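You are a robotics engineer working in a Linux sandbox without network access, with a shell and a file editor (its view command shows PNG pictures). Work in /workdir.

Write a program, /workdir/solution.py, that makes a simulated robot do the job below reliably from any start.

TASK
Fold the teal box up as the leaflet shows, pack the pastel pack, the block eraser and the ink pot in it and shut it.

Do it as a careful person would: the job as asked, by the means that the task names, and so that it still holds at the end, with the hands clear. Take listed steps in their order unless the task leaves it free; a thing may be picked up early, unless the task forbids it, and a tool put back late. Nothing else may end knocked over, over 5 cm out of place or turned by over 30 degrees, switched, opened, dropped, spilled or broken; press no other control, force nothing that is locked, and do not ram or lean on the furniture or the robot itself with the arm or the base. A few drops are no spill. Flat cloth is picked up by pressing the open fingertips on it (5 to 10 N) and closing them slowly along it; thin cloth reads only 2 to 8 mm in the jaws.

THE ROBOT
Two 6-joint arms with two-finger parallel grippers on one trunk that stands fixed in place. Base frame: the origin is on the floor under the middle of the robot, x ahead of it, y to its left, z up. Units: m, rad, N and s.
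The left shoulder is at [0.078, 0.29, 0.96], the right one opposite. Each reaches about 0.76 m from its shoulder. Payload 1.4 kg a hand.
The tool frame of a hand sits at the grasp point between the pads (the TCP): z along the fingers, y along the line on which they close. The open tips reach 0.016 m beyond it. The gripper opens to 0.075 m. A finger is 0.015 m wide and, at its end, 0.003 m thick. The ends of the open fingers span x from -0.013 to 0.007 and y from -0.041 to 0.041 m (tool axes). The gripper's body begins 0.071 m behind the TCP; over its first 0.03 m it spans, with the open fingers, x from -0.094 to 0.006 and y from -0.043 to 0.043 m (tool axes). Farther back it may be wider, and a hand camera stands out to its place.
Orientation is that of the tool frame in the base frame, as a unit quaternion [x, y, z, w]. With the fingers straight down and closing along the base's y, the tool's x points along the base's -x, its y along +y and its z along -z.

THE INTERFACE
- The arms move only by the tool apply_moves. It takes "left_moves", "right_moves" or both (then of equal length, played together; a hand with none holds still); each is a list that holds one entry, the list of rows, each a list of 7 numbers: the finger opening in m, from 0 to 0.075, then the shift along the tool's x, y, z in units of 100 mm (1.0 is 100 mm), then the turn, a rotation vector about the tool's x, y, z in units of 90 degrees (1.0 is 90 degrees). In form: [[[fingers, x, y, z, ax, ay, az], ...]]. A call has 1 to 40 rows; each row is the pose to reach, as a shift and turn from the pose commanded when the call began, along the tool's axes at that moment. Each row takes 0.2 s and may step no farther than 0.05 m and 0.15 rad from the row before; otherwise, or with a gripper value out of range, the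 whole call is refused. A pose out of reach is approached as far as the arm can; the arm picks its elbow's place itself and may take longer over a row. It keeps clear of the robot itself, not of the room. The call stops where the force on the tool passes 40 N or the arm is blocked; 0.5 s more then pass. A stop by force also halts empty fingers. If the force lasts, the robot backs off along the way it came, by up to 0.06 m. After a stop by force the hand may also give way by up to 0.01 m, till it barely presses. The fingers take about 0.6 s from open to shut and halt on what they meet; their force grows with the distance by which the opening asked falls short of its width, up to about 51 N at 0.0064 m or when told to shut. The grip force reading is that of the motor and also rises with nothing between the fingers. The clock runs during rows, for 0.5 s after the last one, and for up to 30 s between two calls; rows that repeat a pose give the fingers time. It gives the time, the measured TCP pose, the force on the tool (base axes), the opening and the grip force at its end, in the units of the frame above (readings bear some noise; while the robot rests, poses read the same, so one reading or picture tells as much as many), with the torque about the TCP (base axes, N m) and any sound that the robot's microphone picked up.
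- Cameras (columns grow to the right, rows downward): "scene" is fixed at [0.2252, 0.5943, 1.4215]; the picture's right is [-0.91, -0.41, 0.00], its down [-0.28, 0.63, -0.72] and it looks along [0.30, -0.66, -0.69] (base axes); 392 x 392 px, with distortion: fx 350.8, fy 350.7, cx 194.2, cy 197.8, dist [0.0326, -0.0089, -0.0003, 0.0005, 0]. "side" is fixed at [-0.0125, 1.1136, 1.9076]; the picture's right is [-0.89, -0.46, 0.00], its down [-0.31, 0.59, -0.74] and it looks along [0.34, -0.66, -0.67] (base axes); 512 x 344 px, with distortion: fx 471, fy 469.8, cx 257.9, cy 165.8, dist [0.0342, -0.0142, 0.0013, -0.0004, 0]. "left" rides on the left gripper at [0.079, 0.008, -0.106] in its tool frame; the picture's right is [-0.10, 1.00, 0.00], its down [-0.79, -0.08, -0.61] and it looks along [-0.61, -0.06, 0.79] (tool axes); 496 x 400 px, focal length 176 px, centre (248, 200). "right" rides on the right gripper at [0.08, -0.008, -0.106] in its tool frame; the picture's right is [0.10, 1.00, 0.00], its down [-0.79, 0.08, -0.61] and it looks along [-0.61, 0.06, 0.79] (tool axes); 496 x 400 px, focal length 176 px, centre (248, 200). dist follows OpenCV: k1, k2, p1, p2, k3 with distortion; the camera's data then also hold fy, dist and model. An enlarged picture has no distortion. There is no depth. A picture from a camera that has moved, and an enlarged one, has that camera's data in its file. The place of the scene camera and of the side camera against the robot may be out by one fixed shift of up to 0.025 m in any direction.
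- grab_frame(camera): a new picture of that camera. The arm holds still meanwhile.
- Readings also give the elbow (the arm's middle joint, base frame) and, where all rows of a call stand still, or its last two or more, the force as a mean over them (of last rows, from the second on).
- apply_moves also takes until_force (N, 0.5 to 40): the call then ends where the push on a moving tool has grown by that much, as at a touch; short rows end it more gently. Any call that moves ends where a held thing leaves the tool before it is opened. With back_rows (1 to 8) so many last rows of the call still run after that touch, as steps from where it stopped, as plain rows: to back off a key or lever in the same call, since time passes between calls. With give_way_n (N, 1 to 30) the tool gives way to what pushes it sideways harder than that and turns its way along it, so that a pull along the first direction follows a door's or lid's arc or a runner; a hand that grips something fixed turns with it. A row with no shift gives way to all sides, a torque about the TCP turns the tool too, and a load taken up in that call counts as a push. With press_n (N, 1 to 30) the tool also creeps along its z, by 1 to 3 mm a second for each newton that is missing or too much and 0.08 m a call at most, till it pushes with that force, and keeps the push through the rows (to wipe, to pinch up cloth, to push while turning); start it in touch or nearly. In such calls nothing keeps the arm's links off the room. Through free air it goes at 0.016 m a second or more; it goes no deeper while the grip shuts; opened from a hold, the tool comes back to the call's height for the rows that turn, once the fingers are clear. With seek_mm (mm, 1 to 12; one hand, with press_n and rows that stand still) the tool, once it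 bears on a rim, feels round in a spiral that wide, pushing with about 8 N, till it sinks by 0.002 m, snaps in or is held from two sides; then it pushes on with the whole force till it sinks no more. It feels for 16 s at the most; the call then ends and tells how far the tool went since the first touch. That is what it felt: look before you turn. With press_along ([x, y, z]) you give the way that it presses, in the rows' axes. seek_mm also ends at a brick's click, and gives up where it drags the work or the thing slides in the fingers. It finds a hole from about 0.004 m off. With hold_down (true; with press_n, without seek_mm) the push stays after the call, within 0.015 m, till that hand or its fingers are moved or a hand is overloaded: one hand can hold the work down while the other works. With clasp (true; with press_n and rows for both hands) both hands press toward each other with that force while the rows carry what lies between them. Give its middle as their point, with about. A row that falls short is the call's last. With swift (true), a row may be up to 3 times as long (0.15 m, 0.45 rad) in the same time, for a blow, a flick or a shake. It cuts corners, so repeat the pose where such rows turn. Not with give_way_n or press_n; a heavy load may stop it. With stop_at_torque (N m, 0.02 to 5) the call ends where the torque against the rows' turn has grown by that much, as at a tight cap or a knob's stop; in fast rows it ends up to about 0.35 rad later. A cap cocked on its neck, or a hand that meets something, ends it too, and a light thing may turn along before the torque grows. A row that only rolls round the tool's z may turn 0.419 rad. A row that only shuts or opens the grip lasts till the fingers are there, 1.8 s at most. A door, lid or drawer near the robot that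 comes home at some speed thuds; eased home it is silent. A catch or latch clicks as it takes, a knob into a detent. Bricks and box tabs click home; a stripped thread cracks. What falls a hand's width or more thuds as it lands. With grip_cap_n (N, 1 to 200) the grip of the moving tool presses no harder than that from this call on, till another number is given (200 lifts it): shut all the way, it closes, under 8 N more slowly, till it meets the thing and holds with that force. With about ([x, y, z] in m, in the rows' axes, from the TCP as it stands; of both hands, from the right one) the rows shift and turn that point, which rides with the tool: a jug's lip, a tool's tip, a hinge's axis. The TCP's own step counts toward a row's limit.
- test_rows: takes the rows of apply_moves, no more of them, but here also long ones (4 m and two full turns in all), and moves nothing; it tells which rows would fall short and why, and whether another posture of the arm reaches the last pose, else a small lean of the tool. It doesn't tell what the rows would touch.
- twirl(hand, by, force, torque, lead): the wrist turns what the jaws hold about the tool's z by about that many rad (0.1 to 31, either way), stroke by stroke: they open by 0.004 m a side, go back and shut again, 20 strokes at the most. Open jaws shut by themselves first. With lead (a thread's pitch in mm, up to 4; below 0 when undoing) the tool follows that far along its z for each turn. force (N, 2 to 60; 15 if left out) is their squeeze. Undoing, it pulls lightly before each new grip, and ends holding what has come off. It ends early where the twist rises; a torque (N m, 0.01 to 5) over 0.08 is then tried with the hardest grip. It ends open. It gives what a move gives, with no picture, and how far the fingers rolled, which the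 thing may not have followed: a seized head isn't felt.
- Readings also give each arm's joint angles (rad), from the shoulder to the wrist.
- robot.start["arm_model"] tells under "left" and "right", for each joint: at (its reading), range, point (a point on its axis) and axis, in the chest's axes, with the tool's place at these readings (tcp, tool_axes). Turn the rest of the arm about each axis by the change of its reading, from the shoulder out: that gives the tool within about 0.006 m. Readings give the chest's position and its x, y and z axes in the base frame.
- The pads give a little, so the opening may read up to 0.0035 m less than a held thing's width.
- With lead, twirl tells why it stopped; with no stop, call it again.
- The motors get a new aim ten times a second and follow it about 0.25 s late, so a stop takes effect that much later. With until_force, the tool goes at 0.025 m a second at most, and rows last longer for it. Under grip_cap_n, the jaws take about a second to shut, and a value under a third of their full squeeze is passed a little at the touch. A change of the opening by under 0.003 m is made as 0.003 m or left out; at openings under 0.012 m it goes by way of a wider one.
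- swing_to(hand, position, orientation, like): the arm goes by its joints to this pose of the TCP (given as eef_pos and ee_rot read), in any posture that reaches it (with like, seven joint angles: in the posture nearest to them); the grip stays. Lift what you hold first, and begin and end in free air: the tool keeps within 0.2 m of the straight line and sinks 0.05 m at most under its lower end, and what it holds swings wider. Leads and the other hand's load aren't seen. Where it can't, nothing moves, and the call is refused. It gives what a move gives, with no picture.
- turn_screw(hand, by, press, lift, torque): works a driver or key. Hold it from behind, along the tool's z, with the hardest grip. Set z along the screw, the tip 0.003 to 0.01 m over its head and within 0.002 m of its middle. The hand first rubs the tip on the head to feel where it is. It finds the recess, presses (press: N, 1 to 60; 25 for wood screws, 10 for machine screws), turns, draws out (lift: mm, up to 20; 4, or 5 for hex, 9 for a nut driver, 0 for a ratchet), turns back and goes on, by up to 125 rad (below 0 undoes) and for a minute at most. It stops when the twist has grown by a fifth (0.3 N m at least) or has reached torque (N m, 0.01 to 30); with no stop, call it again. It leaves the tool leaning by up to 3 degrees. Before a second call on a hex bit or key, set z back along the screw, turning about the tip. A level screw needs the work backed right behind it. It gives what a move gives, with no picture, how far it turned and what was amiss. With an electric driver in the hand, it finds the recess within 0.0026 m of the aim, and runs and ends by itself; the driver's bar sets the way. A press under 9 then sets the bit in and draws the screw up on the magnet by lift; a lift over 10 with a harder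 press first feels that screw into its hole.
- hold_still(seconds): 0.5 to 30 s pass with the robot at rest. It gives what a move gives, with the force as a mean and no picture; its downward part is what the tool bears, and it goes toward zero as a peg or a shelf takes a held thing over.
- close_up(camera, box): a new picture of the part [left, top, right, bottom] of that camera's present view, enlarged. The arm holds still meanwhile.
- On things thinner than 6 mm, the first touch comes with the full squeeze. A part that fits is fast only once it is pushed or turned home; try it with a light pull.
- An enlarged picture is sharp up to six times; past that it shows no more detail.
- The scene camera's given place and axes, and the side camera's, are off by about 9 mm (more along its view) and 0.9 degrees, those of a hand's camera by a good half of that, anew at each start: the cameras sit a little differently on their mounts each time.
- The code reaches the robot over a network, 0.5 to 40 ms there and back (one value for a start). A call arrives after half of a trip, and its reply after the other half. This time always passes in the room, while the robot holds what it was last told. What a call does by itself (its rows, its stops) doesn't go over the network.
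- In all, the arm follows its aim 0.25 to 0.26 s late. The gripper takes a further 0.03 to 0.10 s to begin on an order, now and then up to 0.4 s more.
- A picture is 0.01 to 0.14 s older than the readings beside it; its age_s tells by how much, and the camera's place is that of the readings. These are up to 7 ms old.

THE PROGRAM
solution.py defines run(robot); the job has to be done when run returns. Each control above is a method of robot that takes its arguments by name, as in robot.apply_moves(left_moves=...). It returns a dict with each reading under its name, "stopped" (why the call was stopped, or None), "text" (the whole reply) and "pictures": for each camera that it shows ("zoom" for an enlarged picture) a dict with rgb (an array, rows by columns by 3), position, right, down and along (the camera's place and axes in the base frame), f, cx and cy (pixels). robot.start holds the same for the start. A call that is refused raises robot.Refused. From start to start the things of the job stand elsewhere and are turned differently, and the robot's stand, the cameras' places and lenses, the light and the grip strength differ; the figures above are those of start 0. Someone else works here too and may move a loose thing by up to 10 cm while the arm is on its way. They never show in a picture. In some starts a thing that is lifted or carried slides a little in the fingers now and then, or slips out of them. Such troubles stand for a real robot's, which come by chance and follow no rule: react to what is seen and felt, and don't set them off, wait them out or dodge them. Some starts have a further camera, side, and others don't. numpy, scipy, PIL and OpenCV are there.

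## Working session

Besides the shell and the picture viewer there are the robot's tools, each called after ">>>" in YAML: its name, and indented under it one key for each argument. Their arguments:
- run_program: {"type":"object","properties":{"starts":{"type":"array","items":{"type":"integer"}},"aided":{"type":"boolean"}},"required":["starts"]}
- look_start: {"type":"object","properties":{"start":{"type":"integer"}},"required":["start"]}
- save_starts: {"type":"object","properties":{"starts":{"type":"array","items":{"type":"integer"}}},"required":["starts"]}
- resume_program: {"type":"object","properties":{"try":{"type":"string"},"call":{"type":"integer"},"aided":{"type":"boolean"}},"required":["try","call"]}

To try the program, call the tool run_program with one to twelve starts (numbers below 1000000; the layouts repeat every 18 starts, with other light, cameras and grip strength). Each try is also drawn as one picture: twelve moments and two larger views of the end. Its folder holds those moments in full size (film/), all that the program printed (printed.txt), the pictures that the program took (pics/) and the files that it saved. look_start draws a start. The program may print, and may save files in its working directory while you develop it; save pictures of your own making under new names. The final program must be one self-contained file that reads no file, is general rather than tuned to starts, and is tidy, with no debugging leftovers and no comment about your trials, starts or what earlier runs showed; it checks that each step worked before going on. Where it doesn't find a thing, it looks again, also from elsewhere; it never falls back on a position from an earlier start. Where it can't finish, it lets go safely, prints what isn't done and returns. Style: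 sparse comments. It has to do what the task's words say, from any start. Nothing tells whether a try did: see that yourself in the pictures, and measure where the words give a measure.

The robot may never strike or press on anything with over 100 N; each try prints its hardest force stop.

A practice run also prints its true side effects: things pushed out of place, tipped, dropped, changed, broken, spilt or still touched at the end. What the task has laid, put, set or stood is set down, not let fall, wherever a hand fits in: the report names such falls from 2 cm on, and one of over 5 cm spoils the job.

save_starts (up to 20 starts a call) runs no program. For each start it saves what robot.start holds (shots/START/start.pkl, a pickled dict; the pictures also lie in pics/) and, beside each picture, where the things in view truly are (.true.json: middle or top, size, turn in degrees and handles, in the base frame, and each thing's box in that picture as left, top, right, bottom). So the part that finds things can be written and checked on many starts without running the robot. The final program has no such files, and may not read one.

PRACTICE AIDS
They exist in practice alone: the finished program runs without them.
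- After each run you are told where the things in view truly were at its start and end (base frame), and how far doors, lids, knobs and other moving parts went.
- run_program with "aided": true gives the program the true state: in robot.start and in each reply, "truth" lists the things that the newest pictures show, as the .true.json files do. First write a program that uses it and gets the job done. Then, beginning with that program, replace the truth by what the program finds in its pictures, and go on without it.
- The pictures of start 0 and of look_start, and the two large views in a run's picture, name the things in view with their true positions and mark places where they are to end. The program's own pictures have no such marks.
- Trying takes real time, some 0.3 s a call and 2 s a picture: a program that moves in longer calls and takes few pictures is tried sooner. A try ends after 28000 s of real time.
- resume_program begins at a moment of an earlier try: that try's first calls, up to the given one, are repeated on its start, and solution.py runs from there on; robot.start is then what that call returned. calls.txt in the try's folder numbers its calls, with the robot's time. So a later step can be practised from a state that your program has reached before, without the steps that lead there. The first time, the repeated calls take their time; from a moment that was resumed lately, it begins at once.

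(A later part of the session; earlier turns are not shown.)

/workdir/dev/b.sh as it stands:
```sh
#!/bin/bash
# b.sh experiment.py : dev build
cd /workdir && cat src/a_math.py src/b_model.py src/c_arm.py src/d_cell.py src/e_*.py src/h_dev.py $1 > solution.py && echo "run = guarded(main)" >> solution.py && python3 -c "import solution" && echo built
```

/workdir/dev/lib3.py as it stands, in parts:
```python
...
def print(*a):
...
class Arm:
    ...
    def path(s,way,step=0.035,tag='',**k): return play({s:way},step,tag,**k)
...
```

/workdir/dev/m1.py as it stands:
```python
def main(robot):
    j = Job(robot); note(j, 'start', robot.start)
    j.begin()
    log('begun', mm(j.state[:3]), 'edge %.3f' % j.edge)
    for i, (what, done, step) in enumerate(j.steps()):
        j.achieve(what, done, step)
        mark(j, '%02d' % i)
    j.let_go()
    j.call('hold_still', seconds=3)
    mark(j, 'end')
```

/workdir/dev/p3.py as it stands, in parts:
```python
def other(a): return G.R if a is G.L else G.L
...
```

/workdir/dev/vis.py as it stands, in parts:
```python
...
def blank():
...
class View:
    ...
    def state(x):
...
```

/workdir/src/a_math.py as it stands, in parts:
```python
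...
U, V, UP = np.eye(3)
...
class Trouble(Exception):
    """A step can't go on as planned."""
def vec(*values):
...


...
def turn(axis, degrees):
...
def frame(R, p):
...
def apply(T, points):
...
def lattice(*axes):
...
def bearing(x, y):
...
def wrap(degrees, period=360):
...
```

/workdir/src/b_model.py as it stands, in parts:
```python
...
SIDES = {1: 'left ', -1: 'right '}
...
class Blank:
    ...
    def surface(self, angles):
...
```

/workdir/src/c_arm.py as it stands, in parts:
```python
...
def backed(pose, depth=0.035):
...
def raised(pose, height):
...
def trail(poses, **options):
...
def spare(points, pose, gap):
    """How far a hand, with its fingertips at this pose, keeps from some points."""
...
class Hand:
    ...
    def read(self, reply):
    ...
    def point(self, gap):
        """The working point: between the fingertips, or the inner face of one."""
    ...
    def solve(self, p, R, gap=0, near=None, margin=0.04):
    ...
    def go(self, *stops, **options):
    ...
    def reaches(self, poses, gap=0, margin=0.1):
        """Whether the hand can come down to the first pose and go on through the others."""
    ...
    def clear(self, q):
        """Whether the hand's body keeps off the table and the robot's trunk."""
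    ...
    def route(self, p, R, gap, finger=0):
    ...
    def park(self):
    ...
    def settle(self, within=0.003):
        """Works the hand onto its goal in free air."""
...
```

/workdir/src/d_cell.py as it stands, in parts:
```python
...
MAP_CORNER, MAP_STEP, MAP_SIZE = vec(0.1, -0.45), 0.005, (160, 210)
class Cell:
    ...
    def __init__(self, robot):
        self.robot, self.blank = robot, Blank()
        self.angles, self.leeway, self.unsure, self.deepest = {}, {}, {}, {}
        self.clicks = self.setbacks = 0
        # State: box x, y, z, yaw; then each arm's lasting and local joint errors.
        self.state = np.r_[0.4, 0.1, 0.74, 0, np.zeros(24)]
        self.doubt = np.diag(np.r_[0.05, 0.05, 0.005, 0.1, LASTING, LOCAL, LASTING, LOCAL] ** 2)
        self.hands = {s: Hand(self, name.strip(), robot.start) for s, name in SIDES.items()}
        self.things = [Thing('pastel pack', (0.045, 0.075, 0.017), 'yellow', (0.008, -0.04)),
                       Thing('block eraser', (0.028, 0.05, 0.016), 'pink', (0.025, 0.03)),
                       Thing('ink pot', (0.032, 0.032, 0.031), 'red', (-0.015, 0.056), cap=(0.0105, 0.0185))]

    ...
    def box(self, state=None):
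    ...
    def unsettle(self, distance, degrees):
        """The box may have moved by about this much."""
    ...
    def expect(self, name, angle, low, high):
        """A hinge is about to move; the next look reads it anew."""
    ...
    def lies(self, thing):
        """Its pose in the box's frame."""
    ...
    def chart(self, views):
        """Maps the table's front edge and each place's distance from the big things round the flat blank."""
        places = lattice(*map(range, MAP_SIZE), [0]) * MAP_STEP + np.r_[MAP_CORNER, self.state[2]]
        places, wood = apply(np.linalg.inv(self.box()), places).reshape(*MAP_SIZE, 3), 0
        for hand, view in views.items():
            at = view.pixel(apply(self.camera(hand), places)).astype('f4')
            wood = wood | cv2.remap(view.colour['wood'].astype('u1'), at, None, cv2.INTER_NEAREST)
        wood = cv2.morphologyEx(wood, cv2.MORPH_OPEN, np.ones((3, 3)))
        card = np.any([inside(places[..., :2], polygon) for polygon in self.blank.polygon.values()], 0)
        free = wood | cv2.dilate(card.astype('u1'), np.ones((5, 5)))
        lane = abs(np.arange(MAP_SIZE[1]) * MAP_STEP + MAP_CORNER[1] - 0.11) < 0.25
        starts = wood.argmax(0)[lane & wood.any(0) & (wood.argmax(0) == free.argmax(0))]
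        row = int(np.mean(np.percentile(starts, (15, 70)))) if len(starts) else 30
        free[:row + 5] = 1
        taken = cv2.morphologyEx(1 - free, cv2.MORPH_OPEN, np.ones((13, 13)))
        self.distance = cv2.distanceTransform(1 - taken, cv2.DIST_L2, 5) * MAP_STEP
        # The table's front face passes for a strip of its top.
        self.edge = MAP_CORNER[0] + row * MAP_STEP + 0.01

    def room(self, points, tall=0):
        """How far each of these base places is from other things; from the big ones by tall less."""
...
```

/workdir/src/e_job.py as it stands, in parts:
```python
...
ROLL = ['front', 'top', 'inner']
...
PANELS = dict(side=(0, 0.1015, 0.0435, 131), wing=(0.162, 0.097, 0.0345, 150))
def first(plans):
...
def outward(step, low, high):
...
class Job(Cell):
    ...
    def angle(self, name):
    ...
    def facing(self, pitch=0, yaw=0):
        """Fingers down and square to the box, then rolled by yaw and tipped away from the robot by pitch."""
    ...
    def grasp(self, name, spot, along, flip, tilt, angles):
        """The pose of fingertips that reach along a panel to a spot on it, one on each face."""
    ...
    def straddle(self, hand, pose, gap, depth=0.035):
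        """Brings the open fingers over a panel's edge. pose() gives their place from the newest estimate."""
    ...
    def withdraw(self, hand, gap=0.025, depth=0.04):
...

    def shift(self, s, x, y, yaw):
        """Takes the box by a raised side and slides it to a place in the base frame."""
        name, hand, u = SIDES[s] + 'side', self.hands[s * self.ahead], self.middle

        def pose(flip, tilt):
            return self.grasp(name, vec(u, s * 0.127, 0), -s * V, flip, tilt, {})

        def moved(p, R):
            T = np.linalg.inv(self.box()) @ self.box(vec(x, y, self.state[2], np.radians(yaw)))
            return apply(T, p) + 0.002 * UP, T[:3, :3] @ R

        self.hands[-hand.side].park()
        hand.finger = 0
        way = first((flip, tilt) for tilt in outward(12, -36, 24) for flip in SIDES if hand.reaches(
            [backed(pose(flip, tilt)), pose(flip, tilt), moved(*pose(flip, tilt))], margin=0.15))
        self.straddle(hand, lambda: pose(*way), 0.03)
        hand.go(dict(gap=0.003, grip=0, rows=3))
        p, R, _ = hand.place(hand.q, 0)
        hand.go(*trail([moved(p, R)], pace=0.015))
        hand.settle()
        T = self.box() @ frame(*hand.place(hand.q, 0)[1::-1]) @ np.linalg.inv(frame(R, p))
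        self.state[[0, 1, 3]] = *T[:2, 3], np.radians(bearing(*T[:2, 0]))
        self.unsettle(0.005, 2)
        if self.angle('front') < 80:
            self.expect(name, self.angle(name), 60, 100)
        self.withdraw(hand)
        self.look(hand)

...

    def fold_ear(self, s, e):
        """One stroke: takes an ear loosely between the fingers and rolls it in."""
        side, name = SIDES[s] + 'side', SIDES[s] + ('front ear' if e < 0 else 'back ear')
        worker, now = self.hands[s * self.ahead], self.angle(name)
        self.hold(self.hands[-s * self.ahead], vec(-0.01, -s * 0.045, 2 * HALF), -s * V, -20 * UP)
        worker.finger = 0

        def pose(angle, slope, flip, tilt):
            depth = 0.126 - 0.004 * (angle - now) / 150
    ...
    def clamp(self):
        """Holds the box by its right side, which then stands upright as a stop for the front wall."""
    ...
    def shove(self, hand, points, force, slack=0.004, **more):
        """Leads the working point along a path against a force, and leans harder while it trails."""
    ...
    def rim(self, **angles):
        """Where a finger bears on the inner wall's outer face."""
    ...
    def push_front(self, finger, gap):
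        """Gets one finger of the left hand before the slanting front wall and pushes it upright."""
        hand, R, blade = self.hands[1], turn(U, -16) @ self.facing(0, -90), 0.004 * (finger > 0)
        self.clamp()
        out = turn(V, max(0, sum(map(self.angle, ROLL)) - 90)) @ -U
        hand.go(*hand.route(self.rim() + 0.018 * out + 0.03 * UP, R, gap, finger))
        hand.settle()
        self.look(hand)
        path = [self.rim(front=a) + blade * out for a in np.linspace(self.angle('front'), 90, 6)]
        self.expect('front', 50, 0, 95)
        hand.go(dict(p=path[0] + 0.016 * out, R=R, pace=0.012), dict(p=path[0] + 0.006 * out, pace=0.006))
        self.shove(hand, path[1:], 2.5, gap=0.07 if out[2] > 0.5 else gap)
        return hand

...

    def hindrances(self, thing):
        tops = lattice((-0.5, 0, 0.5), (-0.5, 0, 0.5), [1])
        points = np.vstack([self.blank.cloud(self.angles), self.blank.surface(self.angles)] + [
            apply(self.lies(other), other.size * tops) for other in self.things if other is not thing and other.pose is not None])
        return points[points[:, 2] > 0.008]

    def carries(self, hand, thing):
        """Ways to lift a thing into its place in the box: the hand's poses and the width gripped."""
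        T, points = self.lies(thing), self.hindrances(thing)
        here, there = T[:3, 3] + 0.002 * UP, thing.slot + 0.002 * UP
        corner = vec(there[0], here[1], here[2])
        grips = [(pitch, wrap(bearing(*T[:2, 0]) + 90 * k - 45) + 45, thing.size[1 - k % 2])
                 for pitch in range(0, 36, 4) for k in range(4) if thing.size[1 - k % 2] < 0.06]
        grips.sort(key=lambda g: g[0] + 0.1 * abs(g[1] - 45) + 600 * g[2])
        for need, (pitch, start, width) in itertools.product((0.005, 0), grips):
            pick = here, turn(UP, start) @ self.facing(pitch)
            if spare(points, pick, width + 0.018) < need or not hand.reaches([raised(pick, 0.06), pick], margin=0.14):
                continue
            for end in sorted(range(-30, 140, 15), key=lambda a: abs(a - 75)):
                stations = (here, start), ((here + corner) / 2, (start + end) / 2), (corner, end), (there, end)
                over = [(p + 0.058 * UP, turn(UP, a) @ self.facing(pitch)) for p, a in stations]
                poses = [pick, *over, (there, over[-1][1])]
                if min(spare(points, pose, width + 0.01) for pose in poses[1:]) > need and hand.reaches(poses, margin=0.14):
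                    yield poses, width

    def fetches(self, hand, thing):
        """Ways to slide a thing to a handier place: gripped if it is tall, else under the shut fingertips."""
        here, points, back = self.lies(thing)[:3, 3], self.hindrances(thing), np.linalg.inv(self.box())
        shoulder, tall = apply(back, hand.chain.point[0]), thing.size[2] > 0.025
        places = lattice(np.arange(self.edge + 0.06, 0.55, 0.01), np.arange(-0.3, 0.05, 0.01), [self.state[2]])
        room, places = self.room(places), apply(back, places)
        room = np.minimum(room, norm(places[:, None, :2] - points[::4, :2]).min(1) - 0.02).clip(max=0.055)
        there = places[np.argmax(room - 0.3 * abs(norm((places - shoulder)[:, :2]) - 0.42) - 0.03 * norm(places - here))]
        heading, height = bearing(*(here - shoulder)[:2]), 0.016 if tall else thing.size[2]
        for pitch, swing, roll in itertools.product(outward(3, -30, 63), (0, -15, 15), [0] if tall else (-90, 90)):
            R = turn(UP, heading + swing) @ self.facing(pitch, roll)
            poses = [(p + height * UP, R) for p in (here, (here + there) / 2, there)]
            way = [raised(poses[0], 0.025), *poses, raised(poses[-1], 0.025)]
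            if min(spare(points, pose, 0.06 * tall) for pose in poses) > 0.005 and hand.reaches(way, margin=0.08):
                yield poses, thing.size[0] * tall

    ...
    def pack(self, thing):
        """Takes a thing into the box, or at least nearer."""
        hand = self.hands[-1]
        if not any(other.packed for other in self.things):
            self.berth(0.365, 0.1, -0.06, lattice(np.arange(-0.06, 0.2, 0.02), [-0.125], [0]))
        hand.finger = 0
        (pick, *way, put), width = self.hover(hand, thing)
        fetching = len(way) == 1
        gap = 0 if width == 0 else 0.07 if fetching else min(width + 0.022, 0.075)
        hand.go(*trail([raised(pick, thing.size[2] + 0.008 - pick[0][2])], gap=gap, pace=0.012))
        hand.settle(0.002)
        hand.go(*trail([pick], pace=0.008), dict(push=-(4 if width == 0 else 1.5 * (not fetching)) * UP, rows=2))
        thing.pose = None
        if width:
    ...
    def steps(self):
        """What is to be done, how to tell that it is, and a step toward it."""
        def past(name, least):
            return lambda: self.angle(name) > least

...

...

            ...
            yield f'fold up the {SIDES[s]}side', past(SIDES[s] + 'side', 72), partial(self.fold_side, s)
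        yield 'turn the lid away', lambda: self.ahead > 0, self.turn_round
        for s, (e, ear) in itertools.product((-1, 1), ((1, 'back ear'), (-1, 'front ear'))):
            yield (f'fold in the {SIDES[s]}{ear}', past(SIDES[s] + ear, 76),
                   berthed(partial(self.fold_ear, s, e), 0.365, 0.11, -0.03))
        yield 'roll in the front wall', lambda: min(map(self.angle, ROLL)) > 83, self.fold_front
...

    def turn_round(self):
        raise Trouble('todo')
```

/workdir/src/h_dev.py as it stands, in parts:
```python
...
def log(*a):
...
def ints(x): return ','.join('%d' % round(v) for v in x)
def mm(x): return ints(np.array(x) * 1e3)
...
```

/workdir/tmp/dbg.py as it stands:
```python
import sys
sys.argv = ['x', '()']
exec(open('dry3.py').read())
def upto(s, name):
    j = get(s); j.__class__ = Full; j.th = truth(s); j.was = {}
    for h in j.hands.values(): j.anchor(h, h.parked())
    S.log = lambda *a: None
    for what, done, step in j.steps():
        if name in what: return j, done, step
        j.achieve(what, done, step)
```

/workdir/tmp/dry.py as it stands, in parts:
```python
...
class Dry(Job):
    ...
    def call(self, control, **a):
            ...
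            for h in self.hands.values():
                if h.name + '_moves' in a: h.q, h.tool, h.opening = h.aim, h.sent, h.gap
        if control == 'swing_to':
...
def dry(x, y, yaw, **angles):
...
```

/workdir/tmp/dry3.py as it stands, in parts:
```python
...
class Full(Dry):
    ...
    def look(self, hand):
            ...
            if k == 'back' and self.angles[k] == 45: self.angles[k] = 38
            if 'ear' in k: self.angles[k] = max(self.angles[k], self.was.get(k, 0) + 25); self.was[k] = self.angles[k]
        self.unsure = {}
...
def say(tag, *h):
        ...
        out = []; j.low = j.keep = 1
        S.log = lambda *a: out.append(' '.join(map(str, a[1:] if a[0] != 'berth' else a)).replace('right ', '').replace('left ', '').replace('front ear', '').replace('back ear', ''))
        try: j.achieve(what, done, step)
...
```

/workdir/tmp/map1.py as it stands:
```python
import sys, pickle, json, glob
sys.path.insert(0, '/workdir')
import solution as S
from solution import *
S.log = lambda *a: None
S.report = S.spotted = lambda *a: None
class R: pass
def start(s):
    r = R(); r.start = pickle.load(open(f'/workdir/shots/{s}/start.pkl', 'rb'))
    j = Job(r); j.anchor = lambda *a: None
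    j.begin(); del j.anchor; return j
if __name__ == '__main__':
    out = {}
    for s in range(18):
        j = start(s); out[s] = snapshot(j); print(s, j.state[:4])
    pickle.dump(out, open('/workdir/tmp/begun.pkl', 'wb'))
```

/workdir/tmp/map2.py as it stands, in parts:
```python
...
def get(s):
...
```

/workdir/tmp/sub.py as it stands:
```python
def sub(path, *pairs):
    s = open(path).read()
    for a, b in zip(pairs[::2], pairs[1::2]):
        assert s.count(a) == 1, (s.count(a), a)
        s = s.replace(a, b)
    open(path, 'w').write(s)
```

```bash
cd /workdir && python3 - <<'EOF'
import sys; sys.path.insert(0, 'tmp')
from sub import sub
s = open('src/e_job.py').read()
a, b = s.index("    def shift(self, s, x, y, yaw):"), s.index("    def fold_ear(self, s, e):")
s = s[:a] + '''    def carry(self, hand, name, spot, along, places):
        """Takes the box by a raised panel and moves it through places: x, y, height, yaw and roll, in the base frame."""
        def pose(flip, tilt):
            return self.grasp(name, spot, along, flip, tilt, {})

        def course(p, R):
            for x, y, height, yaw, roll in places:
                T = np.linalg.inv(self.box()) @ self.box(vec(x, y, self.state[2] + height, np.radians(yaw)))
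                yield apply(T, p), T[:3, :3] @ turn(U, roll) @ R

        self.hands[-hand.side].park()
        hand.finger = 0
        way = first((flip, tilt) for tilt in outward(12, -36, 24) for flip in SIDES if hand.reaches(
            [backed(pose(flip, tilt)), pose(flip, tilt), *course(*pose(flip, tilt))], margin=0.15))
        self.straddle(hand, lambda: pose(*way), 0.03)
        hand.go(dict(gap=0.003, grip=0, rows=4))
        if hand.opening < 0.001:
            raise Trouble(f'the {name} was missed')
        p, R, _ = hand.place(hand.q, 0)
        hand.go(*trail(course(p, R), pace=0.015))
        hand.settle()
        say('carried', hand)  #D
        T = self.box() @ frame(*hand.place(hand.q, 0)[1::-1]) @ np.linalg.inv(frame(R, p))
        self.state[[0, 1, 3]] = *T[:2, 3], np.radians(bearing(*T[:2, 0]))
        self.unsettle(0.005, 2)
        for hinge in self.leeway.keys() & {name, self.blank.parent[name]}:
            self.expect(hinge, self.angle(hinge), 55, 100)
        self.withdraw(hand)
        self.look(hand)

    def finger_room(self, s, part):
        u, v, width, _ = PANELS[part]
        return lattice(u + self.ahead * vec(-0.01, 0.015, 0.04), [s * (v + width + 0.022)], [0])

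    def choose_place(self, x, y, yaw, front, wanted=None):
        """A place near this one where the box and the wanted points have room, and how much worse its present one is.
        The table has to bear the box from front on."""
        cloud = self.blank.cloud(self.angles)[::5]
        cloud = cloud[cloud[:, 2] < 0.06]

        def cost(place):
            T = frame(turn(UP, place[2]), vec(*place[:2], 0))
            lack = max(0, 0.012 - self.room(apply(T, cloud)).min()) + max(0, self.edge - place[0] - front)
            lack += 0 if wanted is None else max(0, 0.012 - self.room(apply(T, wanted), 0.025).min())
            return abs(place - vec(x, y, yaw)) @ vec(1, 0.3, 0.0025) + 4 * (place[1] - y) ** 2 + 3 * lack

        best = min(lattice(x + np.arange(-5, 10) / 100, np.arange(2, 20) / 100, yaw + vec(0, -6, 6)), key=cost)
        return best, cost(vec(*self.state[:2], yaw + wrap(np.degrees(self.state[3]) - yaw))) - cost(best)

    def berth(self, x, y, front, wanted=None):
        """Slides the box by a side to where the next step goes well."""
        for _ in range(2):
            place, gain = self.choose_place(x + (0, 0.008, -0.01)[self.setbacks % 3], y, 90 * (1 - self.ahead), front, wanted)
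            if gain < (0.012 if self.setbacks else 0.02):
                return
            log('berth', mm(place[:2]), place[2], 'gain %.3f' % gain)  #D
            s = self.ahead if self.angle(SIDES[self.ahead] + 'side') > 60 else -self.ahead
            self.carry(self.hands[s * self.ahead], SIDES[s] + 'side', vec(self.middle, s * 0.127, 0), -s * V,
                       [(*place[:2], 0.002, place[2], 0)])

    def turn_round(self):
        """Lifts the box by a folded ear and swings its lid away from the robot, over the other things."""
        if self.angle('right back ear') < 70:
            self.berth(0.43, 0.11, -0.03)
            self.fold_ear(-1, 1)
            return
        (x, y, last), start = self.choose_place(0.335, 0.11, 0, -0.03)[0], np.degrees(self.state[3]) % 360
        swing = [(*(vec(0.378, y, 0.1) - turn(UP, yaw) @ (0.05 * U)), yaw, 14) for yaw in np.linspace(start, last, 10)]
        self.carry(self.hands[1], 'right back ear', vec(0.097, -0.124, 0), V,
                   [(*self.state[:2], 0.04, start, 14), (*self.state[:2], 0.1, start, 14), *swing,
                    (x, y, 0.04, last, 14), (x, y, 0.002, last, 0)])

''' + s[b:]
s = s[:s.index("    def turn_round(self):\n        raise")].rstrip() + '\n'
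open('src/e_job.py', 'w').write(s)
sub('src/e_job.py',
"""        hand, R, blade = self.hands[1], turn(U, -16) @ self.facing(0, -90), 0.004 * (finger > 0)
        self.clamp()
        out = turn(V, max(0, sum(map(self.angle, ROLL)) - 90)) @ -U
        hand.go(*hand.route(self.rim() + 0.018 * out + 0.03 * UP, R, gap, finger))
""", """        hand, blade = self.hands[1], 0.004 * (finger > 0)
        self.clamp()
        out, hand.finger = turn(V, max(0, sum(map(self.angle, ROLL)) - 90)) @ -U, finger
        poses = [turn(V, lean) @ turn(U, -16) @ self.facing(0, -90) for lean in range(0, 25, 4)]
        R = first(R for R in poses if hand.reaches([(self.rim() + 0.018 * out, R)], gap))
        log('plan front', '%.0f' % np.degrees(np.arcsin(R[0, 2])))  #D
        hand.go(*hand.route(self.rim() + 0.018 * out + 0.03 * UP, R, gap, finger))
""",
"""        self.shove(hand, path[1:], 2.5, gap=0.07 if out[2] > 0.5 else gap)
""", """        self.shove(hand, path[1:3], 2.5, gap=0.07 if out[2] > 0.5 else gap)
        self.shove(hand, path[3:], 2.5, R=poses[0])
""",
"""        yield 'turn the lid away', lambda: self.ahead > 0, self.turn_round
""", """        yield 'turn the lid away', lambda: self.ahead > 0, self.turn_round
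        for s in SIDES:
            yield f'fold up the {SIDES[s]}side', past(SIDES[s] + 'side', 68), partial(self.fold_side, s)
""")
EOF
sed -i "s/    def look(self, hand):\n        for k/XX/" tmp/dry3.py; python3 - <<'EOF'
import sys; sys.path.insert(0, '/workdir/tmp')
from sub import sub
sub('/workdir/tmp/dry.py', "h.q, h.tool, h.opening = h.aim, h.sent, h.gap", "h.q, h.tool, h.opening = h.aim, h.sent, h.gap")
sub('/workdir/tmp/dry3.py', "if 'ear' in k: self.angles[k] = max(self.angles[k], self.was.get(k, 0) + 25); self.was[k] = self.angles[k]", "if 'ear' in k and self.angles[k] < 80: self.angles[k] = max(self.angles[k], self.was.get(k, 0) + 25); self.was[k] = self.angles[k]")
EOF
dev/b.sh dev/m1.py; cd tmp; (python3 dry3.py "(8,4,16)" v v > d1.txt 2>&1 &  python3 dry3.py "(12,13)" v v > d2.txt 2>&1; wait; cat d1.txt d2.txt | cut -c1-170)
```

```text
built
== 8 edge 0.195
   the right side 76/99 side pitch 0; 9/0/0 20/0/0 31/0/0 42/0/0
    the left side 73/99 berth 430,110 180.0 gain 0.115; side pitch 0; 9/0/0 20/0/0 31/0/0 42/0/0
    !! turn the lid away: no hand reaches
Traceback (most recent call last):
solution.Trouble: no hand reaches

  FAIL turn the lid away  [' 0,100 (80, -1, 0)', ' 57,150 (80, 1, 0)']
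== 4 edge 0.320
    the left side 76/99 side pitch 0; 9/0/0 20/0/0 31/0/0 42/0/0
   the right side 73/79 berth 360,120 0.0 gain 0.179; side pitch 0; 9/0/0 20/0/0 31/0/0 42/0/0
   right back ear 27/71  0,150 (80, 1, 0)
   ight front ear 56/12  20,150 (80, -1, -12)
    left back ear 11/53  0,125 (80, -1, 0);  91,150 (80, 1, 0)
   left front ear 18/12  40,100 (80, -1, 0);  57,150 (80, 1, 0)
   the front wall 30/26 berth 430,130 0.0 gain 0.161; (-1, 8) 62.0 0; berth 395,110 0.0 gain 0.043; 0
    the left wing 67/50 berth 312,90 0.0 gain 0.082; wing pitch 0; 8/0/0 19/0/0 30/0/0 41/0/0
   the right wing 67/99 wing pitch 6; 8/0/0 19/0/0 30/0/0 41/0/0; wing pitch 0
    the back wall 21/46 berth 380,100 0.0 gain 0.140; (5, 56)
   ld in the flap 40/54 berth 318,100 0.0 gain 0.056; -25 48 147 0
   he pastel pack 99/53 berth 385,100 0.0 gain 0.213; pastel pack 6 45 -22/0 -255/0
   ck the ink pot 99/99 ink pot 3 32 40/30 40/30; ink pot 6 32 40/20 90/20
    !! pack the block eraser: no hand reaches
Traceback (most recent call last):
solution.Trouble: no hand reaches

  FAIL pack the block eraser  []
== 16 edge 0.185
    the left side 73/20 side pitch 0; 9/0/0 20/0/0 31/0/0 42/0/0
   the right side 73/27 berth 360,110 0.0 gain 0.105; side pitch 0; 9/0/0 20/0/0 31/0/0 42/0/0
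   right back ear 27/68  0,150 (80, 1, 0)
   ight front ear 55/13  20,150 (80, -1, -12)
    left back ear 13/54  0,125 (80, -1, 0);  91,150 (80, 1, 0)
   left front ear 19/20  0,100 (80, -1, 12);  57,150 (80, 1, 0)
   the front wall 23/10 (-1, 8) 62.0 0.06; 0
    the left wing 67/49 berth 312,90 0.0 gain 0.054; wing pitch 0; 8/0/0 19/0/0 30/0/0 41/0/0
   the right wing 67/45 berth 312,120 0.0 gain 0.047; wing pitch 9; 8/0/0 19/0/0 30/0/0 41/0/0; wing pitch 3
    the back wall 20/5 (5, 50)
   ld in the flap 43/19 -25 48 147 0
   he pastel pack 99/9 berth 365,100 0.0 gain 0.061; pastel pack 3 0 -59/0 -59/0; berth 365,120 0.0 gain 0.026; pastel pack 6 45 -239/0 -255/0
   e block eraser 99/54 block eraser 6 28 -31/20 75/20
   ck the ink pot 95/99 ink pot 6 32 8/20 90/20
== 12 edge 0.160
    the left side 73/99 side pitch 0; 9/0/0 20/0/0 31/0/0 42/0/0
   the right side 73/99 side pitch 0; 9/0/0 20/0/0 31/0/0 42/0/0
    !! turn the lid away: no hand reaches
Traceback (most recent call last):
solution.Trouble: no hand reaches

  FAIL turn the lid away  ['berth 430,110 180.0 gain 0.035', ' 0,100 (80, -1, 0)', ' 57,150 (80, 1, 0)']
== 13 edge 0.200
   the right side 73/75 side pitch 0; 9/0/0 20/0/0 31/0/0 42/0/0
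    the left side 71/57 berth 360,130 0.0 gain 0.167; side pitch 0; 9/-0/0 20/-0/0 31/-0/0 42/-0/0
   right back ear 27/54  0,150 (80, 1, 0)
   ight front ear 57/14  20,150 (80, -1, -12)
    left back ear 10/53  0,125 (80, -1, 0);  91,150 (80, 1, 0)
   left front ear 17/12  0,100 (80, -1, 12);  77,150 (80, 1, 0)
   the front wall 29/19 berth 380,130 0.0 gain 0.020; (1, 8) 62.0 0.06; 0
    the left wing 67/34 berth 312,120 0.0 gain 0.074; wing pitch 0; 8/0/0 19/0/0 30/0/0 41/-0/0
   the right wing 67/99 wing pitch 9; 8/0/0 19/0/0 30/0/0 41/0/0; wing pitch 3
    the back wall 18/13 (5, 38)
   ld in the flap 46/19 -25 48 147 0
   he pastel pack 99/31 berth 365,140 0.0 gain 0.083; pastel pack 6 45 68/4 -15/4
   ck the ink pot 88/80 ink pot 6 32 10/24 90/24
   e block eraser 98/99 block eraser 6 28 67/28 -255/28
```

```bash
cd /workdir/tmp && cat > d4.py <<'EOF'
from dbg import *
j, done, step = upto(4, 'eraser')
t = j.things[1]; hand = j.hands[-1]; hand.finger = 0
here, points = j.lies(t)[:3, 3], j.hindrances(t); print(here, j.state[:4])
sh = apply(np.linalg.inv(j.box()), hand.chain.point[0]); heading = bearing(*(here - sh)[:2])
for pitch in 36, 42, 48, 54:
    out = []
    for swing, roll in itertools.product((0, -15, 15), (-90, 90, 0)):
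        R = turn(UP, heading + swing) @ j.facing(pitch, roll); pose = (here + 0.016 * UP, R)
        out.append('%d%s%s' % (spare(points, pose, 0) * 1e3, 'r' if hand.reaches([pose], margin=0.08) else '', 'u' if hand.reaches([raised(pose, 0.025)], margin=0.08) else ''))
    print(pitch, out)
j, done, step = upto(12, 'turn the lid')
step(); step(); print(j.angles, j.state[:4])
hand = j.hands[1]; hand.finger = 0
(x, y, last), start = j.choose_place(0.335, 0.11, 0, -0.03)[0], np.degrees(j.state[3]) % 360; print(x, y, last, start)
swing = [(*(vec(0.378, y, 0.1) - turn(UP, yaw) @ (0.05 * U)), yaw, 14) for yaw in np.linspace(start, last, 10)]
places = [(*j.state[:2], 0, start, 0), (*j.state[:2], 0.04, start, 14), (*j.state[:2], 0.1, start, 14), *swing, (x, y, 0.04, last, 14), (x, y, 0.002, last, 0)]
for flip in SIDES:
  for tilt in -24, -12, 0, 12, 24:
    p, R = j.grasp('right back ear', vec(0.097, -0.124, 0), V, flip, tilt, {}); q = None; out = []
    for x_, y_, height, yaw, roll in places:
        T = np.linalg.inv(j.box()) @ j.box(vec(x_, y_, j.state[2] + height, np.radians(yaw)))
        n = hand.solve(apply(T, p), T[:3, :3] @ turn(U, roll) @ R, 0, q, 0.1)
        q = q if n is None else n
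        out.append('X' if n is None else '%d/%d' % tuple(np.degrees(q[[3, 5]])))
    print(flip, tilt, *out)
EOF
python3 d4.py
```

```text
[ 0.314 -0.125  0.   ] [0.385 0.1   0.74  0.   ]
36 ['-1', '-23', '18', '10', '-29', '20', '-2', '0r', '27']
42 ['-12ru', '-23ru', '9', '-4ru', '-41', '12', '-2', '0ru', '27']
48 ['-20ru', '-23ru', '3u', '-19ru', '-50ru', '-2', '-2ru', '0ru', '27']
54 ['-24ru', '-23ru', '3u', '-24ru', '-51ru', '-12u', '-2ru', '0ru', '27u']
{'left side': 75.97999999999999, 'right side': 79, 'right back ear': np.float64(85.49999999999999)} [ 0.43   0.11   0.74  -3.142]
0.325 0.11 0.0 180.0001231804776
1 -24 25/-85 34/-94 48/-94 48/-94 X X X X X X X X X X X
1 -12 26/-78 32/-85 46/-85 46/-85 66/-111 X X X X X X X X X X
1 0 30/-72 33/-78 47/-78 47/-78 60/-102 X X X X X X X X X X
1 12 34/-66 36/-72 49/-72 49/-72 56/-95 X X X X X X X X X X
1 24 41/-60 40/-66 53/-66 53/-66 54/-88 55/-109 X X X X X X X X X
-1 -24 38/106 38/98 52/98 52/98 55/76 59/58 64/40 70/24 76/8 80/-6 80/-21 77/-36 72/-52 60/-52 39/-56
-1 -12 32/98 34/91 48/91 48/91 57/70 67/52 79/36 X X X X X X 73/-48 50/-53
-1 0 28/92 32/84 46/84 46/84 61/64 77/47 X X X X X X X X 63/-48
-1 12 25/85 32/78 45/78 45/78 66/56 X X X X X X X X X X
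-1 24 26/78 35/70 47/70 47/70 74/48 X X X X X X X X X X
```

```bash
cd /workdir && python3 - <<'EOF'
import sys; sys.path.insert(0, 'tmp')
from sub import sub
sub('src/e_job.py',
"""for tilt in outward(12, -36, 24) for flip in SIDES if hand.reaches(
            [backed(pose(flip, tilt)), pose(flip, tilt), *course(*pose(flip, tilt))], margin=0.15))""",
"""for tilt in outward(6, -36, 24) for flip in SIDES if hand.reaches(
            [backed(pose(flip, tilt)), pose(flip, tilt), *course(*pose(flip, tilt))], margin=0.13))""",
"""        if not any(other.packed for other in self.things):
            self.berth(0.365, 0.1, -0.06, lattice(np.arange(-0.06, 0.2, 0.02), [-0.125], [0]))
""", """        if self.setbacks or not any(other.packed for other in self.things):
            self.berth(0.365, 0.1 + 0.03 * (self.setbacks % 3), -0.06, lattice(np.arange(-0.06, 0.36, 0.02), [-0.125], [0]))
""")
sub('tmp/dry3.py', "S.log = lambda *a: out.append(", "S.log = lambda *a: a[0] in ('pry', 'lift') or out.append(")
EOF
dev/b.sh dev/m1.py; cd tmp; (python3 dry3.py "(8,4,0,1,2,3,5,6,7)" > d1.txt 2>&1 &  python3 dry3.py "(12,9,10,11,13,14,15,16,17)" > d2.txt 2>&1; wait; cat d1.txt d2.txt | grep -v "^   [ehc][ ek]* [a-z ]* 99/[0-9][0-9] " | cut -c1-170)
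```

```text
built
== 8 edge 0.195
    !! turn the lid away: no hand reaches
  FAIL turn the lid away  [' 0,100 (80, -1, 0)', ' 57,150 (80, 1, 0)']
== 4 edge 0.320
  FAIL pack the block eraser could not pack the block eraser ['block eraser 3 0 -232/39 -232/39', 'block eraser 3 0 -232/39 -232/39', 'block eraser 3 0 -65/0 -65/0', 'blo
== 0 edge 0.245
== 1 edge 0.285
== 2 edge 0.235
== 3 edge 0.235
   ck the ink pot 92/99 ink pot 6 32 62/16 90/16
== 5 edge 0.300
   ck the ink pot 95/99 ink pot 3 32 20/42 20/42; ink pot 6 32 20/20 90/20
== 6 edge 0.190
   e block eraser 98/55 block eraser 6 28 5/12 60/12
   ck the ink pot 63/48 ink pot 6 32 49/12 90/12
== 7 edge 0.195
== 12 edge 0.160
    !! turn the lid away: no hand reaches
  FAIL turn the lid away  ['berth 430,110 180.0 gain 0.035', ' 0,100 (80, -1, 0)', ' 57,150 (80, 1, 0)']
== 9 edge 0.220
   ck the ink pot 93/99 ink pot 6 32 42/12 90/12
== 10 edge 0.290
== 11 edge 0.205
    !! pack the block eraser: no hand reaches
  FAIL pack the block eraser  ['berth 365,50 -6.0 gain 0.052']
== 13 edge 0.200
   ck the ink pot 68/73 ink pot 6 32 10/20 90/20
   e block eraser 80/99 block eraser 6 28 67/28 -255/28
== 14 edge 0.235
   e block eraser 88/99 block eraser 6 28 76/28 60/28
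   ck the ink pot 76/99 ink pot 6 32 28/32 90/32
== 15 edge 0.190
== 16 edge 0.185
   he pastel pack 99/9 berth 315,110 -6.0 gain 0.046; pastel pack 3 0 -53/0 -53/0; berth 315,120 -6.0 gain 0.021; pastel pack 6 45 -233/12 75/12
   e block eraser 97/49 block eraser 6 28 -25/12 60/12
   ck the ink pot 73/59 ink pot 6 32 14/20 90/20
== 17 edge 0.180
```

```bash
cd /workdir && python3 - <<'EOF'
import sys; sys.path.insert(0, 'tmp')
from sub import sub
sub('src/e_job.py',
"""        if self.setbacks or not any(other.packed for other in self.things):
            self.berth(0.365, 0.1 + 0.03 * (self.setbacks % 3), -0.06, lattice(np.arange(-0.06, 0.36, 0.02), [-0.125], [0]))
""", """        beside = [other.pose[0, 3] - 0.365 for other in self.things if other.pose is not None and not other.packed]
        self.berth(0.365, 0.1 + 0.03 * (self.setbacks % 3), -0.06, lattice([0, *beside], [-0.125], [0]))
""",
"for pitch in range(0, 36, 4) for k", "for pitch in range(0, 44, 4) for k")
EOF
dev/b.sh dev/m1.py; cd tmp; cat > d4.py <<'EOF'
from dbg import *
j, done, step = upto(12, 'turn the lid')
step(); step()
hand = j.hands[1]; hand.finger = 0; j.hands[-1].park()
(x, y, last), start = j.choose_place(0.335, 0.11, 0, -0.03)[0], np.degrees(j.state[3]) % 360; print(x, y, last, start)
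for roll in 14, 8:
  swing = [(*(vec(0.378, y, 0.1) - turn(UP, yaw) @ (0.05 * U)), yaw, roll) for yaw in np.linspace(start, last, 10)]
  places = [(*j.state[:2], 0, start, 0), (*j.state[:2], 0.04, start, roll), (*j.state[:2], 0.1, start, roll), *swing, (x, y, 0.04, last, roll), (x, y, 0.002, last, 0)]
  for tilt in -30, -24, -18:
    p, R = j.grasp('right back ear', vec(0.097, -0.124, 0), V, -1, tilt, {}); q = None; out = []
    b = backed((p, R)); q0 = hand.solve(*b, 0, None, 0.05)
    print('backed', None if q0 is None else ints(np.degrees(q0)), hand.reaches([b], margin=0.13))
    for x_, y_, height, yaw, roll in places:
        T = np.linalg.inv(j.box()) @ j.box(vec(x_, y_, j.state[2] + height, np.radians(yaw)))
        n = hand.solve(apply(T, p), T[:3, :3] @ turn(U, roll) @ R, 0, q, 0.05)
        q = q if n is None else n
        out.append('X' if n is None else '%d/%d' % tuple(np.degrees(q[[3, 5]])) + 'c' * (not hand.clear(q)))
    print(tilt, *out)
print(np.degrees(hand.chain.limits))
EOF
python3 d4.py
```

```text
built
0.325 0.11 0.0 180.0001231804776
backed 27,25,111,50,108,112 False
-30 41/109 41/101 54/101 54/101 54/80 55/60 58/42 61/25 65/9 67/-6 69/-22 68/-38 66/-54 54/-54 34/-57
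backed 23,23,114,46,102,107 True
-24 38/106 38/98 52/98 52/98 55/76 59/58 64/40 70/24 76/8 80/-6 80/-21 77/-36 72/-52 60/-52 39/-56
backed 19,21,117,43,97,103 True
-18 34/102 36/94 50/94 50/94 55/73 63/55 71/38 80/23 X X X X 79/-50 66/-50 44/-54
backed 27,25,111,50,108,112 False
-30 41/109 44/105 57/105 57/105 54/83 53/62 52/43 53/26 54/9 56/-6 58/-22 59/-39 60/-56 48/-55 34/-57
backed 23,23,114,46,102,107 True
-24 38/106 41/101 55/101 55/101 55/79 56/60 58/42 62/25 65/9 67/-6 68/-22 68/-38 66/-54 54/-54 39/-56
backed 19,21,117,43,97,103 True
-18 34/102 39/97 52/97 52/98 55/76 60/57 65/40 71/24 76/8 80/-6 80/-21 77/-36 72/-52 60/-52 44/-54
[[-148.  173.]
 [ -88.  118.]
 [   2.  175.]
 [ -88.   88.]
 [   2.  178.]
 [-118.  118.]]
```

```bash
cd /workdir && python3 - <<'EOF'
import sys; sys.path.insert(0, 'tmp')
from sub import sub
sub('src/e_job.py',
"""        if self.angle('right back ear') < 70:
            self.berth(0.43, 0.11, -0.03)
            self.fold_ear(-1, 1)
""", """        self.berth(0.43, 0.11, -0.03)
        if self.angle('right back ear') < 70:
            self.fold_ear(-1, 1)
""",
"y, 90 * (1 - self.ahead), front, wanted)", "y, 87 * (1 - self.ahead), front, wanted)",
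"yaw, 14) for yaw", "yaw, 10) for yaw",
"""[(*self.state[:2], 0.04, start, 14), (*self.state[:2], 0.1, start, 14), *swing,
                    (x, y, 0.04, last, 14), (x, y, 0.002, last, 0)]""", """[(*self.state[:2], 0.04, start, 10), (*self.state[:2], 0.1, start, 10), *swing,
                    (x, y, 0.04, last, 10), (x, y, 0.002, last, 0)]""")
EOF
dev/b.sh dev/m1.py; cd tmp; (python3 dry3.py "(8,4,16)" v > d1.txt 2>&1 &  python3 dry3.py "(12,11,14)" v > d2.txt 2>&1; wait; cat d1.txt d2.txt | grep -E "==|FAIL|!!|lid away|pack|pot|eraser|front wall" | cut -c1-190)
```

```text
built
== 8 edge 0.195
   n the lid away 46/72  0,100 (80, -1, 0);  57,150 (80, 1, 0)
   the front wall 28/13 (-1, 8) 62.0 0.06; berth 385,110 0.0 gain 0.020; 0
   he pastel pack 99/26 berth 365,100 0.0 gain 0.056; pastel pack 3 0 -63/0 -63/0; berth 365,120 0.0 gain 0.046; pastel pack 6 45 -243/0 -255/0
   e block eraser 99/99 block eraser 6 28 14/20 75/20
   ck the ink pot 94/99 ink pot 6 32 65/20 90/20
== 4 edge 0.320
   the front wall 30/26 berth 430,130 0.0 gain 0.161; (-1, 8) 62.0 0; berth 395,110 0.0 gain 0.043; 0
   he pastel pack 99/53 berth 385,130 0.0 gain 0.200; pastel pack 6 45 -22/8 75/8
   ck the ink pot 99/99 ink pot 6 32 26/32 -255/32
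  FAIL pack the block eraser could not pack the block eraser ['block eraser 3 0 -232/39 -232/39', 'block eraser 3 0 -232/39 -232/39', 'block eraser 3 0 -65/0 -65/0', 'block eraser 3 0 -65/0 
== 16 edge 0.185
   the front wall 23/10 (-1, 8) 62.0 0.06; 0
   he pastel pack 99/9 berth 365,100 0.0 gain 0.061; pastel pack 3 0 -59/0 -59/0; berth 365,120 0.0 gain 0.026; pastel pack 6 45 -239/0 -255/0
   e block eraser 99/54 block eraser 6 28 -31/20 75/20
   ck the ink pot 95/99 ink pot 6 32 8/20 90/20
== 12 edge 0.160
   n the lid away 46/63 berth 430,110 180.0 gain 0.027;  0,100 (80, -1, 0);  57,150 (80, 1, 0)
   the front wall 28/16 (-1, 8) 62.0 0.09; berth 385,110 0.0 gain 0.024; 0
   he pastel pack 99/11 berth 365,100 0.0 gain 0.045; pastel pack 3 0 -47/0 -47/0; pastel pack 6 45 -227/0 75/0
   e block eraser 99/99 block eraser 6 28 -262/16 75/16
   ck the ink pot 99/69 ink pot 6 32 6/16 90/16
== 11 edge 0.205
   the front wall 27/29 berth 380,110 0.0 gain 0.020; (1, 8) 62.0 0.06; 0
   e block eraser 99/15 berth 365,100 0.0 gain 0.056; block eraser 3 0 -59/21 -59/21; block eraser 6 28 -239/16 75/16
   he pastel pack 99/34 pastel pack 6 45 20/0 75/0
   ck the ink pot 99/99 ink pot 6 32 27/16 90/16
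== 14 edge 0.235
   the front wall 34/29 berth 380,160 0.0 gain 0.022; (1, 8) 62.0 0.06; 0
   he pastel pack 99/49 berth 405,120 0.0 gain 0.038; pastel pack 6 45 -257/8 75/8
   e block eraser 99/99 berth 365,140 0.0 gain 0.029; block eraser 6 28 76/24 75/24
   ck the ink pot 99/99 ink pot 6 32 28/28 90/28
```

```bash
cd /workdir && python3 - <<'EOF'
import sys; sys.path.insert(0, 'tmp')
from sub import sub
sub('src/d_cell.py',
"""        self.distance = cv2.distanceTransform(1 - taken, cv2.DIST_L2, 5) * MAP_STEP
""", """        self.distance = np.subtract(*(cv2.distanceTransform(a, cv2.DIST_L2, 5) for a in (1 - taken, taken))) * MAP_STEP
""")
EOF
dev/b.sh dev/m1.py; cd tmp; python3 map1.py > /dev/null; cat > d4.py <<'EOF'
from dbg import *
j, done, step = upto(4, 'eraser')
step()
t = j.things[1]; hand = j.hands[-1]; hand.finger = 0; print(j.state[:4], t.pose[:2, 3], j.lies(t)[:2, 3], bearing(*j.lies(t)[:2, 0]), [bearing(*o.pose[:2, 0]) for o in j.things])
points = j.hindrances(t); there = t.slot + 0.002 * UP
for pitch in 12, 20, 28, 36:
    out = []
    for end in range(-30, 140, 15):
        R = turn(UP, end) @ j.facing(pitch)
        out.append('%d%s%s' % (spare(points, (there, R), 0.038) * 1e3, 'r' * hand.reaches([(there, R)], margin=0.14), 'u' * hand.reaches([(there + 0.058 * UP, R)], margin=0.14)))
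    print(pitch, out)
EOF
python3 d4.py;  python3 dry3.py "(12,13)" v | cut -c1-150
```

```text
built
[ 0.385  0.13   0.74  -0.   ] [ 0.44 -0.12] [ 0.055 -0.25 ] -141.71691303610712 [np.float64(164.99999678369437), np.float64(-141.71695369153326), np.float64(-164.9999861337796)]
12 ['8', '5', '4', '3', '-2', '-4', '-3', '-5', '-7', '-5', '-2', '-1']
20 ['7', '6', '3', '0', '-6r', '-4r', '-3r', '-4r', '-4', '0', '2', '3']
28 ['2', '1', '-1r', '-5ru', '-6ru', '-4ru', '-3ru', '-3ru', '0ru', '1r', '4', '2']
36 ['-2', '-3', '-5ru', '-9ru', '-6ru', '-11ru', '-9ru', '-12ru', '-9ru', '-12ru', '-13', '-14']
== 12 edge 0.160
   the right side 73/99 berth 420,50 174.0 gain 0.026
   n the lid away 46/63 berth 430,110 180.0 gain 0.027;  0,100 (80, -1, 0);  57,150 (80, 1, 0)
   ight front ear 31/7  40,125 (80, -1, -12);  71,150 (80, -1, 0)
    left back ear 9/26  0,125 (80, -1, 0);  91,150 (80, 1, 0)
   left front ear 15/18  0,100 (80, -1, 12);  97,150 (80, 1, 0)
   the front wall 15/-17 (-1, 8) 62.0 0.09; -19; 0
    the left wing 67/49 berth 312,70 0.0 gain 0.036
    the back wall 17/12 berth 320,100 0.0 gain 0.021; (5, 56)
   ld in the flap 38/30 -25 48 147 0
   he pastel pack 99/11 berth 365,100 0.0 gain 0.045; pastel pack 3 0 -47/0 -47/0; pastel pack 6 45 -227/0 75/0
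   e block eraser 99/99 block eraser 6 28 -262/16 75/16
   ck the ink pot 99/69 ink pot 6 32 6/16 90/16
== 13 edge 0.200
    the left side 71/57 berth 360,130 0.0 gain 0.167
   right back ear 27/54  0,150 (80, 1, 0)
   ight front ear 57/14  20,150 (80, -1, -12)
    left back ear 10/53  0,125 (80, -1, 0);  91,150 (80, 1, 0)
   left front ear 17/12  0,100 (80, -1, 12);  77,150 (80, 1, 0)
   the front wall 29/19 berth 380,130 0.0 gain 0.020; (1, 8) 62.0 0.06; 0
    the left wing 67/34 berth 312,120 0.0 gain 0.074
    the back wall 18/13 (5, 38)
   ld in the flap 46/19 -25 48 147 0
   he pastel pack 99/31 berth 365,140 0.0 gain 0.083; pastel pack 6 45 68/4 -15/4
   ck the ink pot 88/80 ink pot 6 32 10/24 90/24
   e block eraser 98/99 block eraser 6 28 67/28 -255/28
```

```bash
cd /workdir && python3 - <<'EOF'
import sys; sys.path.insert(0, 'tmp')
from sub import sub
s = open('src/e_job.py').read()
a, b = s.index("    def hindrances(self, thing):"), s.index("    def fetches(self, hand, thing):")
s = s[:a] + '''    def hindrances(self, thing):
        tops = lattice(np.linspace(-0.5, 0.5, 5), np.linspace(-0.5, 0.5, 5), [1])
        points = np.vstack([self.blank.cloud(self.angles), self.blank.surface(self.angles)] + [
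            apply(self.lies(other), other.size * tops) for other in self.things if other is not thing and other.pose is not None])
        return points[points[:, 2] > 0.008]

    def drops(self, thing, points, grip):
        """Free places for a thing round its own in the box, with the hand's yaw and the room left to the fingers."""
        pitch, start, width = grip
        for shift, end in itertools.product(sorted(lattice((0, -0.009, 0.009), (0, -0.012, 0.012), [0]), key=norm),
                                            sorted(range(-30, 140, 15), key=lambda a: abs(a - 75))):
            T = frame(turn(UP, end - start) @ self.lies(thing)[:3, :3], thing.slot + shift)
            gaps = (abs(apply(np.linalg.inv(T), points)) - thing.size / 2)[:, :2].max(1)
            if gaps.min() > 0.005 and apply(T, thing.body)[:, 0].max() < 0.054:
                there = T[:3, 3] + 0.002 * UP
                yield there, end, spare(points, (there, turn(UP, end) @ self.facing(pitch)), width + 0.01)

    def carries(self, hand, thing):
        """Ways to lift a thing into the box: the hand's poses and the width gripped."""
        T, points = self.lies(thing), self.hindrances(thing)
        here = T[:3, 3] + 0.002 * UP
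        grips = [(pitch, wrap(bearing(*T[:2, 0]) + 90 * k - 45) + 45, thing.size[1 - k % 2])
                 for pitch in range(0, 44, 4) for k in range(4) if thing.size[1 - k % 2] < 0.06]
        grips.sort(key=lambda g: g[0] + 0.1 * abs(g[1] - 45) + 600 * g[2])
        for need, (pitch, start, width) in itertools.product((0.005, 0), grips):
            pick = here, turn(UP, start) @ self.facing(pitch)
            if spare(points, pick, width + 0.018) < need or not hand.reaches([raised(pick, 0.06), pick], margin=0.14):
                continue
            for there, end, room in self.drops(thing, points, (pitch, start, width)):
                corner = vec(there[0], here[1], here[2])
                stations = (here, start), ((here + corner) / 2, (start + end) / 2), (corner, end), (there, end)
                over = [(p + 0.058 * UP, turn(UP, a) @ self.facing(pitch)) for p, a in stations]
                poses = [pick, *over, (there, over[-1][1])]
                if room > need and hand.solve(*over[-1], margin=0.14) is not None and min(
                        spare(points, pose, width + 0.01) for pose in over) > need and hand.reaches(poses, margin=0.14):
                    yield poses, width

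''' + s[b:]
open('src/e_job.py', 'w').write(s)
sub('src/d_cell.py', "'yellow', (0.008, -0.04))", "'yellow', (0, -0.046))", "'pink', (0.025, 0.03))", "'pink', (0.03, 0.026))", "'red', (-0.015, 0.056)", "'red', (-0.017, 0.054)")
EOF
dev/b.sh dev/m1.py; cd tmp; time (python3 dry3.py "(8,4,0,1,2,3,5,6,7)" > d1.txt 2>&1 &  python3 dry3.py "(12,9,10,11,13,14,15,16,17)" > d2.txt 2>&1; wait; cat d1.txt d2.txt | sed -E 's/(pastel|block|ink) //g; s/ gain [0-9.]+//g' | cut -c1-130 | tr '\n' '|' | sed 's/|==/\n==/g; s/|  *[a-z]* *[a-z]* *\(pack\|pot\|eraser\)/ |/g' | cut -c1-260)
```

```text
built
== 8 edge 0.195 | 99/26 berth 365,100 0.0; pack 3 0 -63/0 -63/0; berth 365,120 0.0; pack 6 45 -63/0 90/0 | 99/99 eraser 6 28 14/16 75/16 | 89/22 pot 6 32 65/16 0/16
== 4 edge 0.320 | 99/53 berth 385,130 0.0; pack 6 45 -22/0 90/0 | 99/99 pot 6 32 26/32 -255/32 | 99/78 eraser 3 0 -232/39 -232/39; eraser 6 28 -232/20 75/20
== 0 edge 0.245 | 99/36 berth 365,100 0.0; eraser 6 28 -233/12 75/12 | 99/99 pack 6 45 54/0 75/0 | 99/99 pot 6 32 -10/36 -255/36
== 1 edge 0.285 | 99/51 berth 365,100 0.0; eraser 6 28 21/12 75/12 | 99/99 pack 3 0 -90/0 -90/0; pack 6 45 90/0 75/0 | 99/39 pot 3 32 14/33 14/33; pot 6 32 14/12 15/12
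== 2 edge 0.235 | 99/20 berth 365,100 0.0; pack 6 45 31/0 75/0 | 99/99 eraser 6 50 35/20 75/20 | 93/36 pot 6 32 14/16 0/16
== 3 edge 0.235 | 99/40 berth 365,130 0.0; eraser 6 28 3/16 75/16 | 78/38 pot 6 32 68/20 15/20 | 86/29 pack 6 45 43/32 0/32
== 5 edge 0.300 | 99/39 berth 365,90 0.0; pack 6 45 39/8 75/8 | 99/99 eraser 6 28 54/20 75/20|    !! pack the pot: no hand reaches|  FAIL pack the pot  []
== 6 edge 0.190 | 99/49 berth 365,100 0.0; pack 6 45 87/0 75/0 | 99/83 eraser 6 28 -1/12 75/12 | 99/36 pot 6 32 43/12 15/12
== 7 edge 0.195 | 99/15 berth 365,100 0.0; pack 3 0 -50/0 -50/0; pack 6 45 -230/0 75/0 | 99/48 pot 6 32 56/12 15/12 | 99/99 eraser 6 28 55/16 75/16
== 12 edge 0.160|   the front wall 15/-17 (-1, 8) 62.0 0.09; -19; 0 | 99/11 berth 365,100 0.0; pack 3 0 -47/0 -47/0; pack 6 45 -227/0 75/0 | 99/99 eraser 6 28 -262/12 75/12 | 99/40 pot 6 32 6/12 15/12
== 9 edge 0.220 | 99/47 berth 365,100 0.0; pack 6 45 -245/0 75/0 | 99/99 eraser 6 28 52/12 75/12 | 99/44 pot 6 32 42/12 15/12
== 10 edge 0.290 | 99/40 berth 365,100 0.0; pack 6 45 -3/0 75/0 | 99/99 eraser 6 28 -47/12 75/12 | 96/33 pot 6 32 36/20 15/20
== 11 edge 0.205|    !! pack the eraser: no hand reaches|  FAIL pack the eraser  ['berth 365,100 0.0']
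== 13 edge 0.200 | 99/31 berth 365,140 0.0; pack 6 45 68/0 0/0 | 88/85 pot 6 32 10/20 75/20 | 98/99 eraser 6 28 67/28 90/28
== 14 edge 0.235 | 99/47 berth 405,120 0.0; pack 6 45 -257/4 90/4 | 99/99 berth 365,140 0.0; eraser 6 28 76/20 75/20 | 64/19 pot 6 32 28/28 0/28
== 15 edge 0.190 | 99/35 berth 365,100 0.0; pack 6 45 14/0 75/0 | 99/99 eraser 6 28 31/12 75/12 | 85/34 pot 6 32 70/24 15/24
== 16 edge 0.185|    !! pack the pack: no hand reaches|  FAIL pack the pack  ['berth 365,100 0.0']
== 17 edge 0.180 | 99/12 berth 365,100 0.0; pack 6 45 9/0 75/0 | 99/30 pot 6 32 53/12 15/12 | 99/99 eraser 6 28 1/16 75/16|
real	2m27.649s
user	4m29.070s
sys	0m0.295s
```

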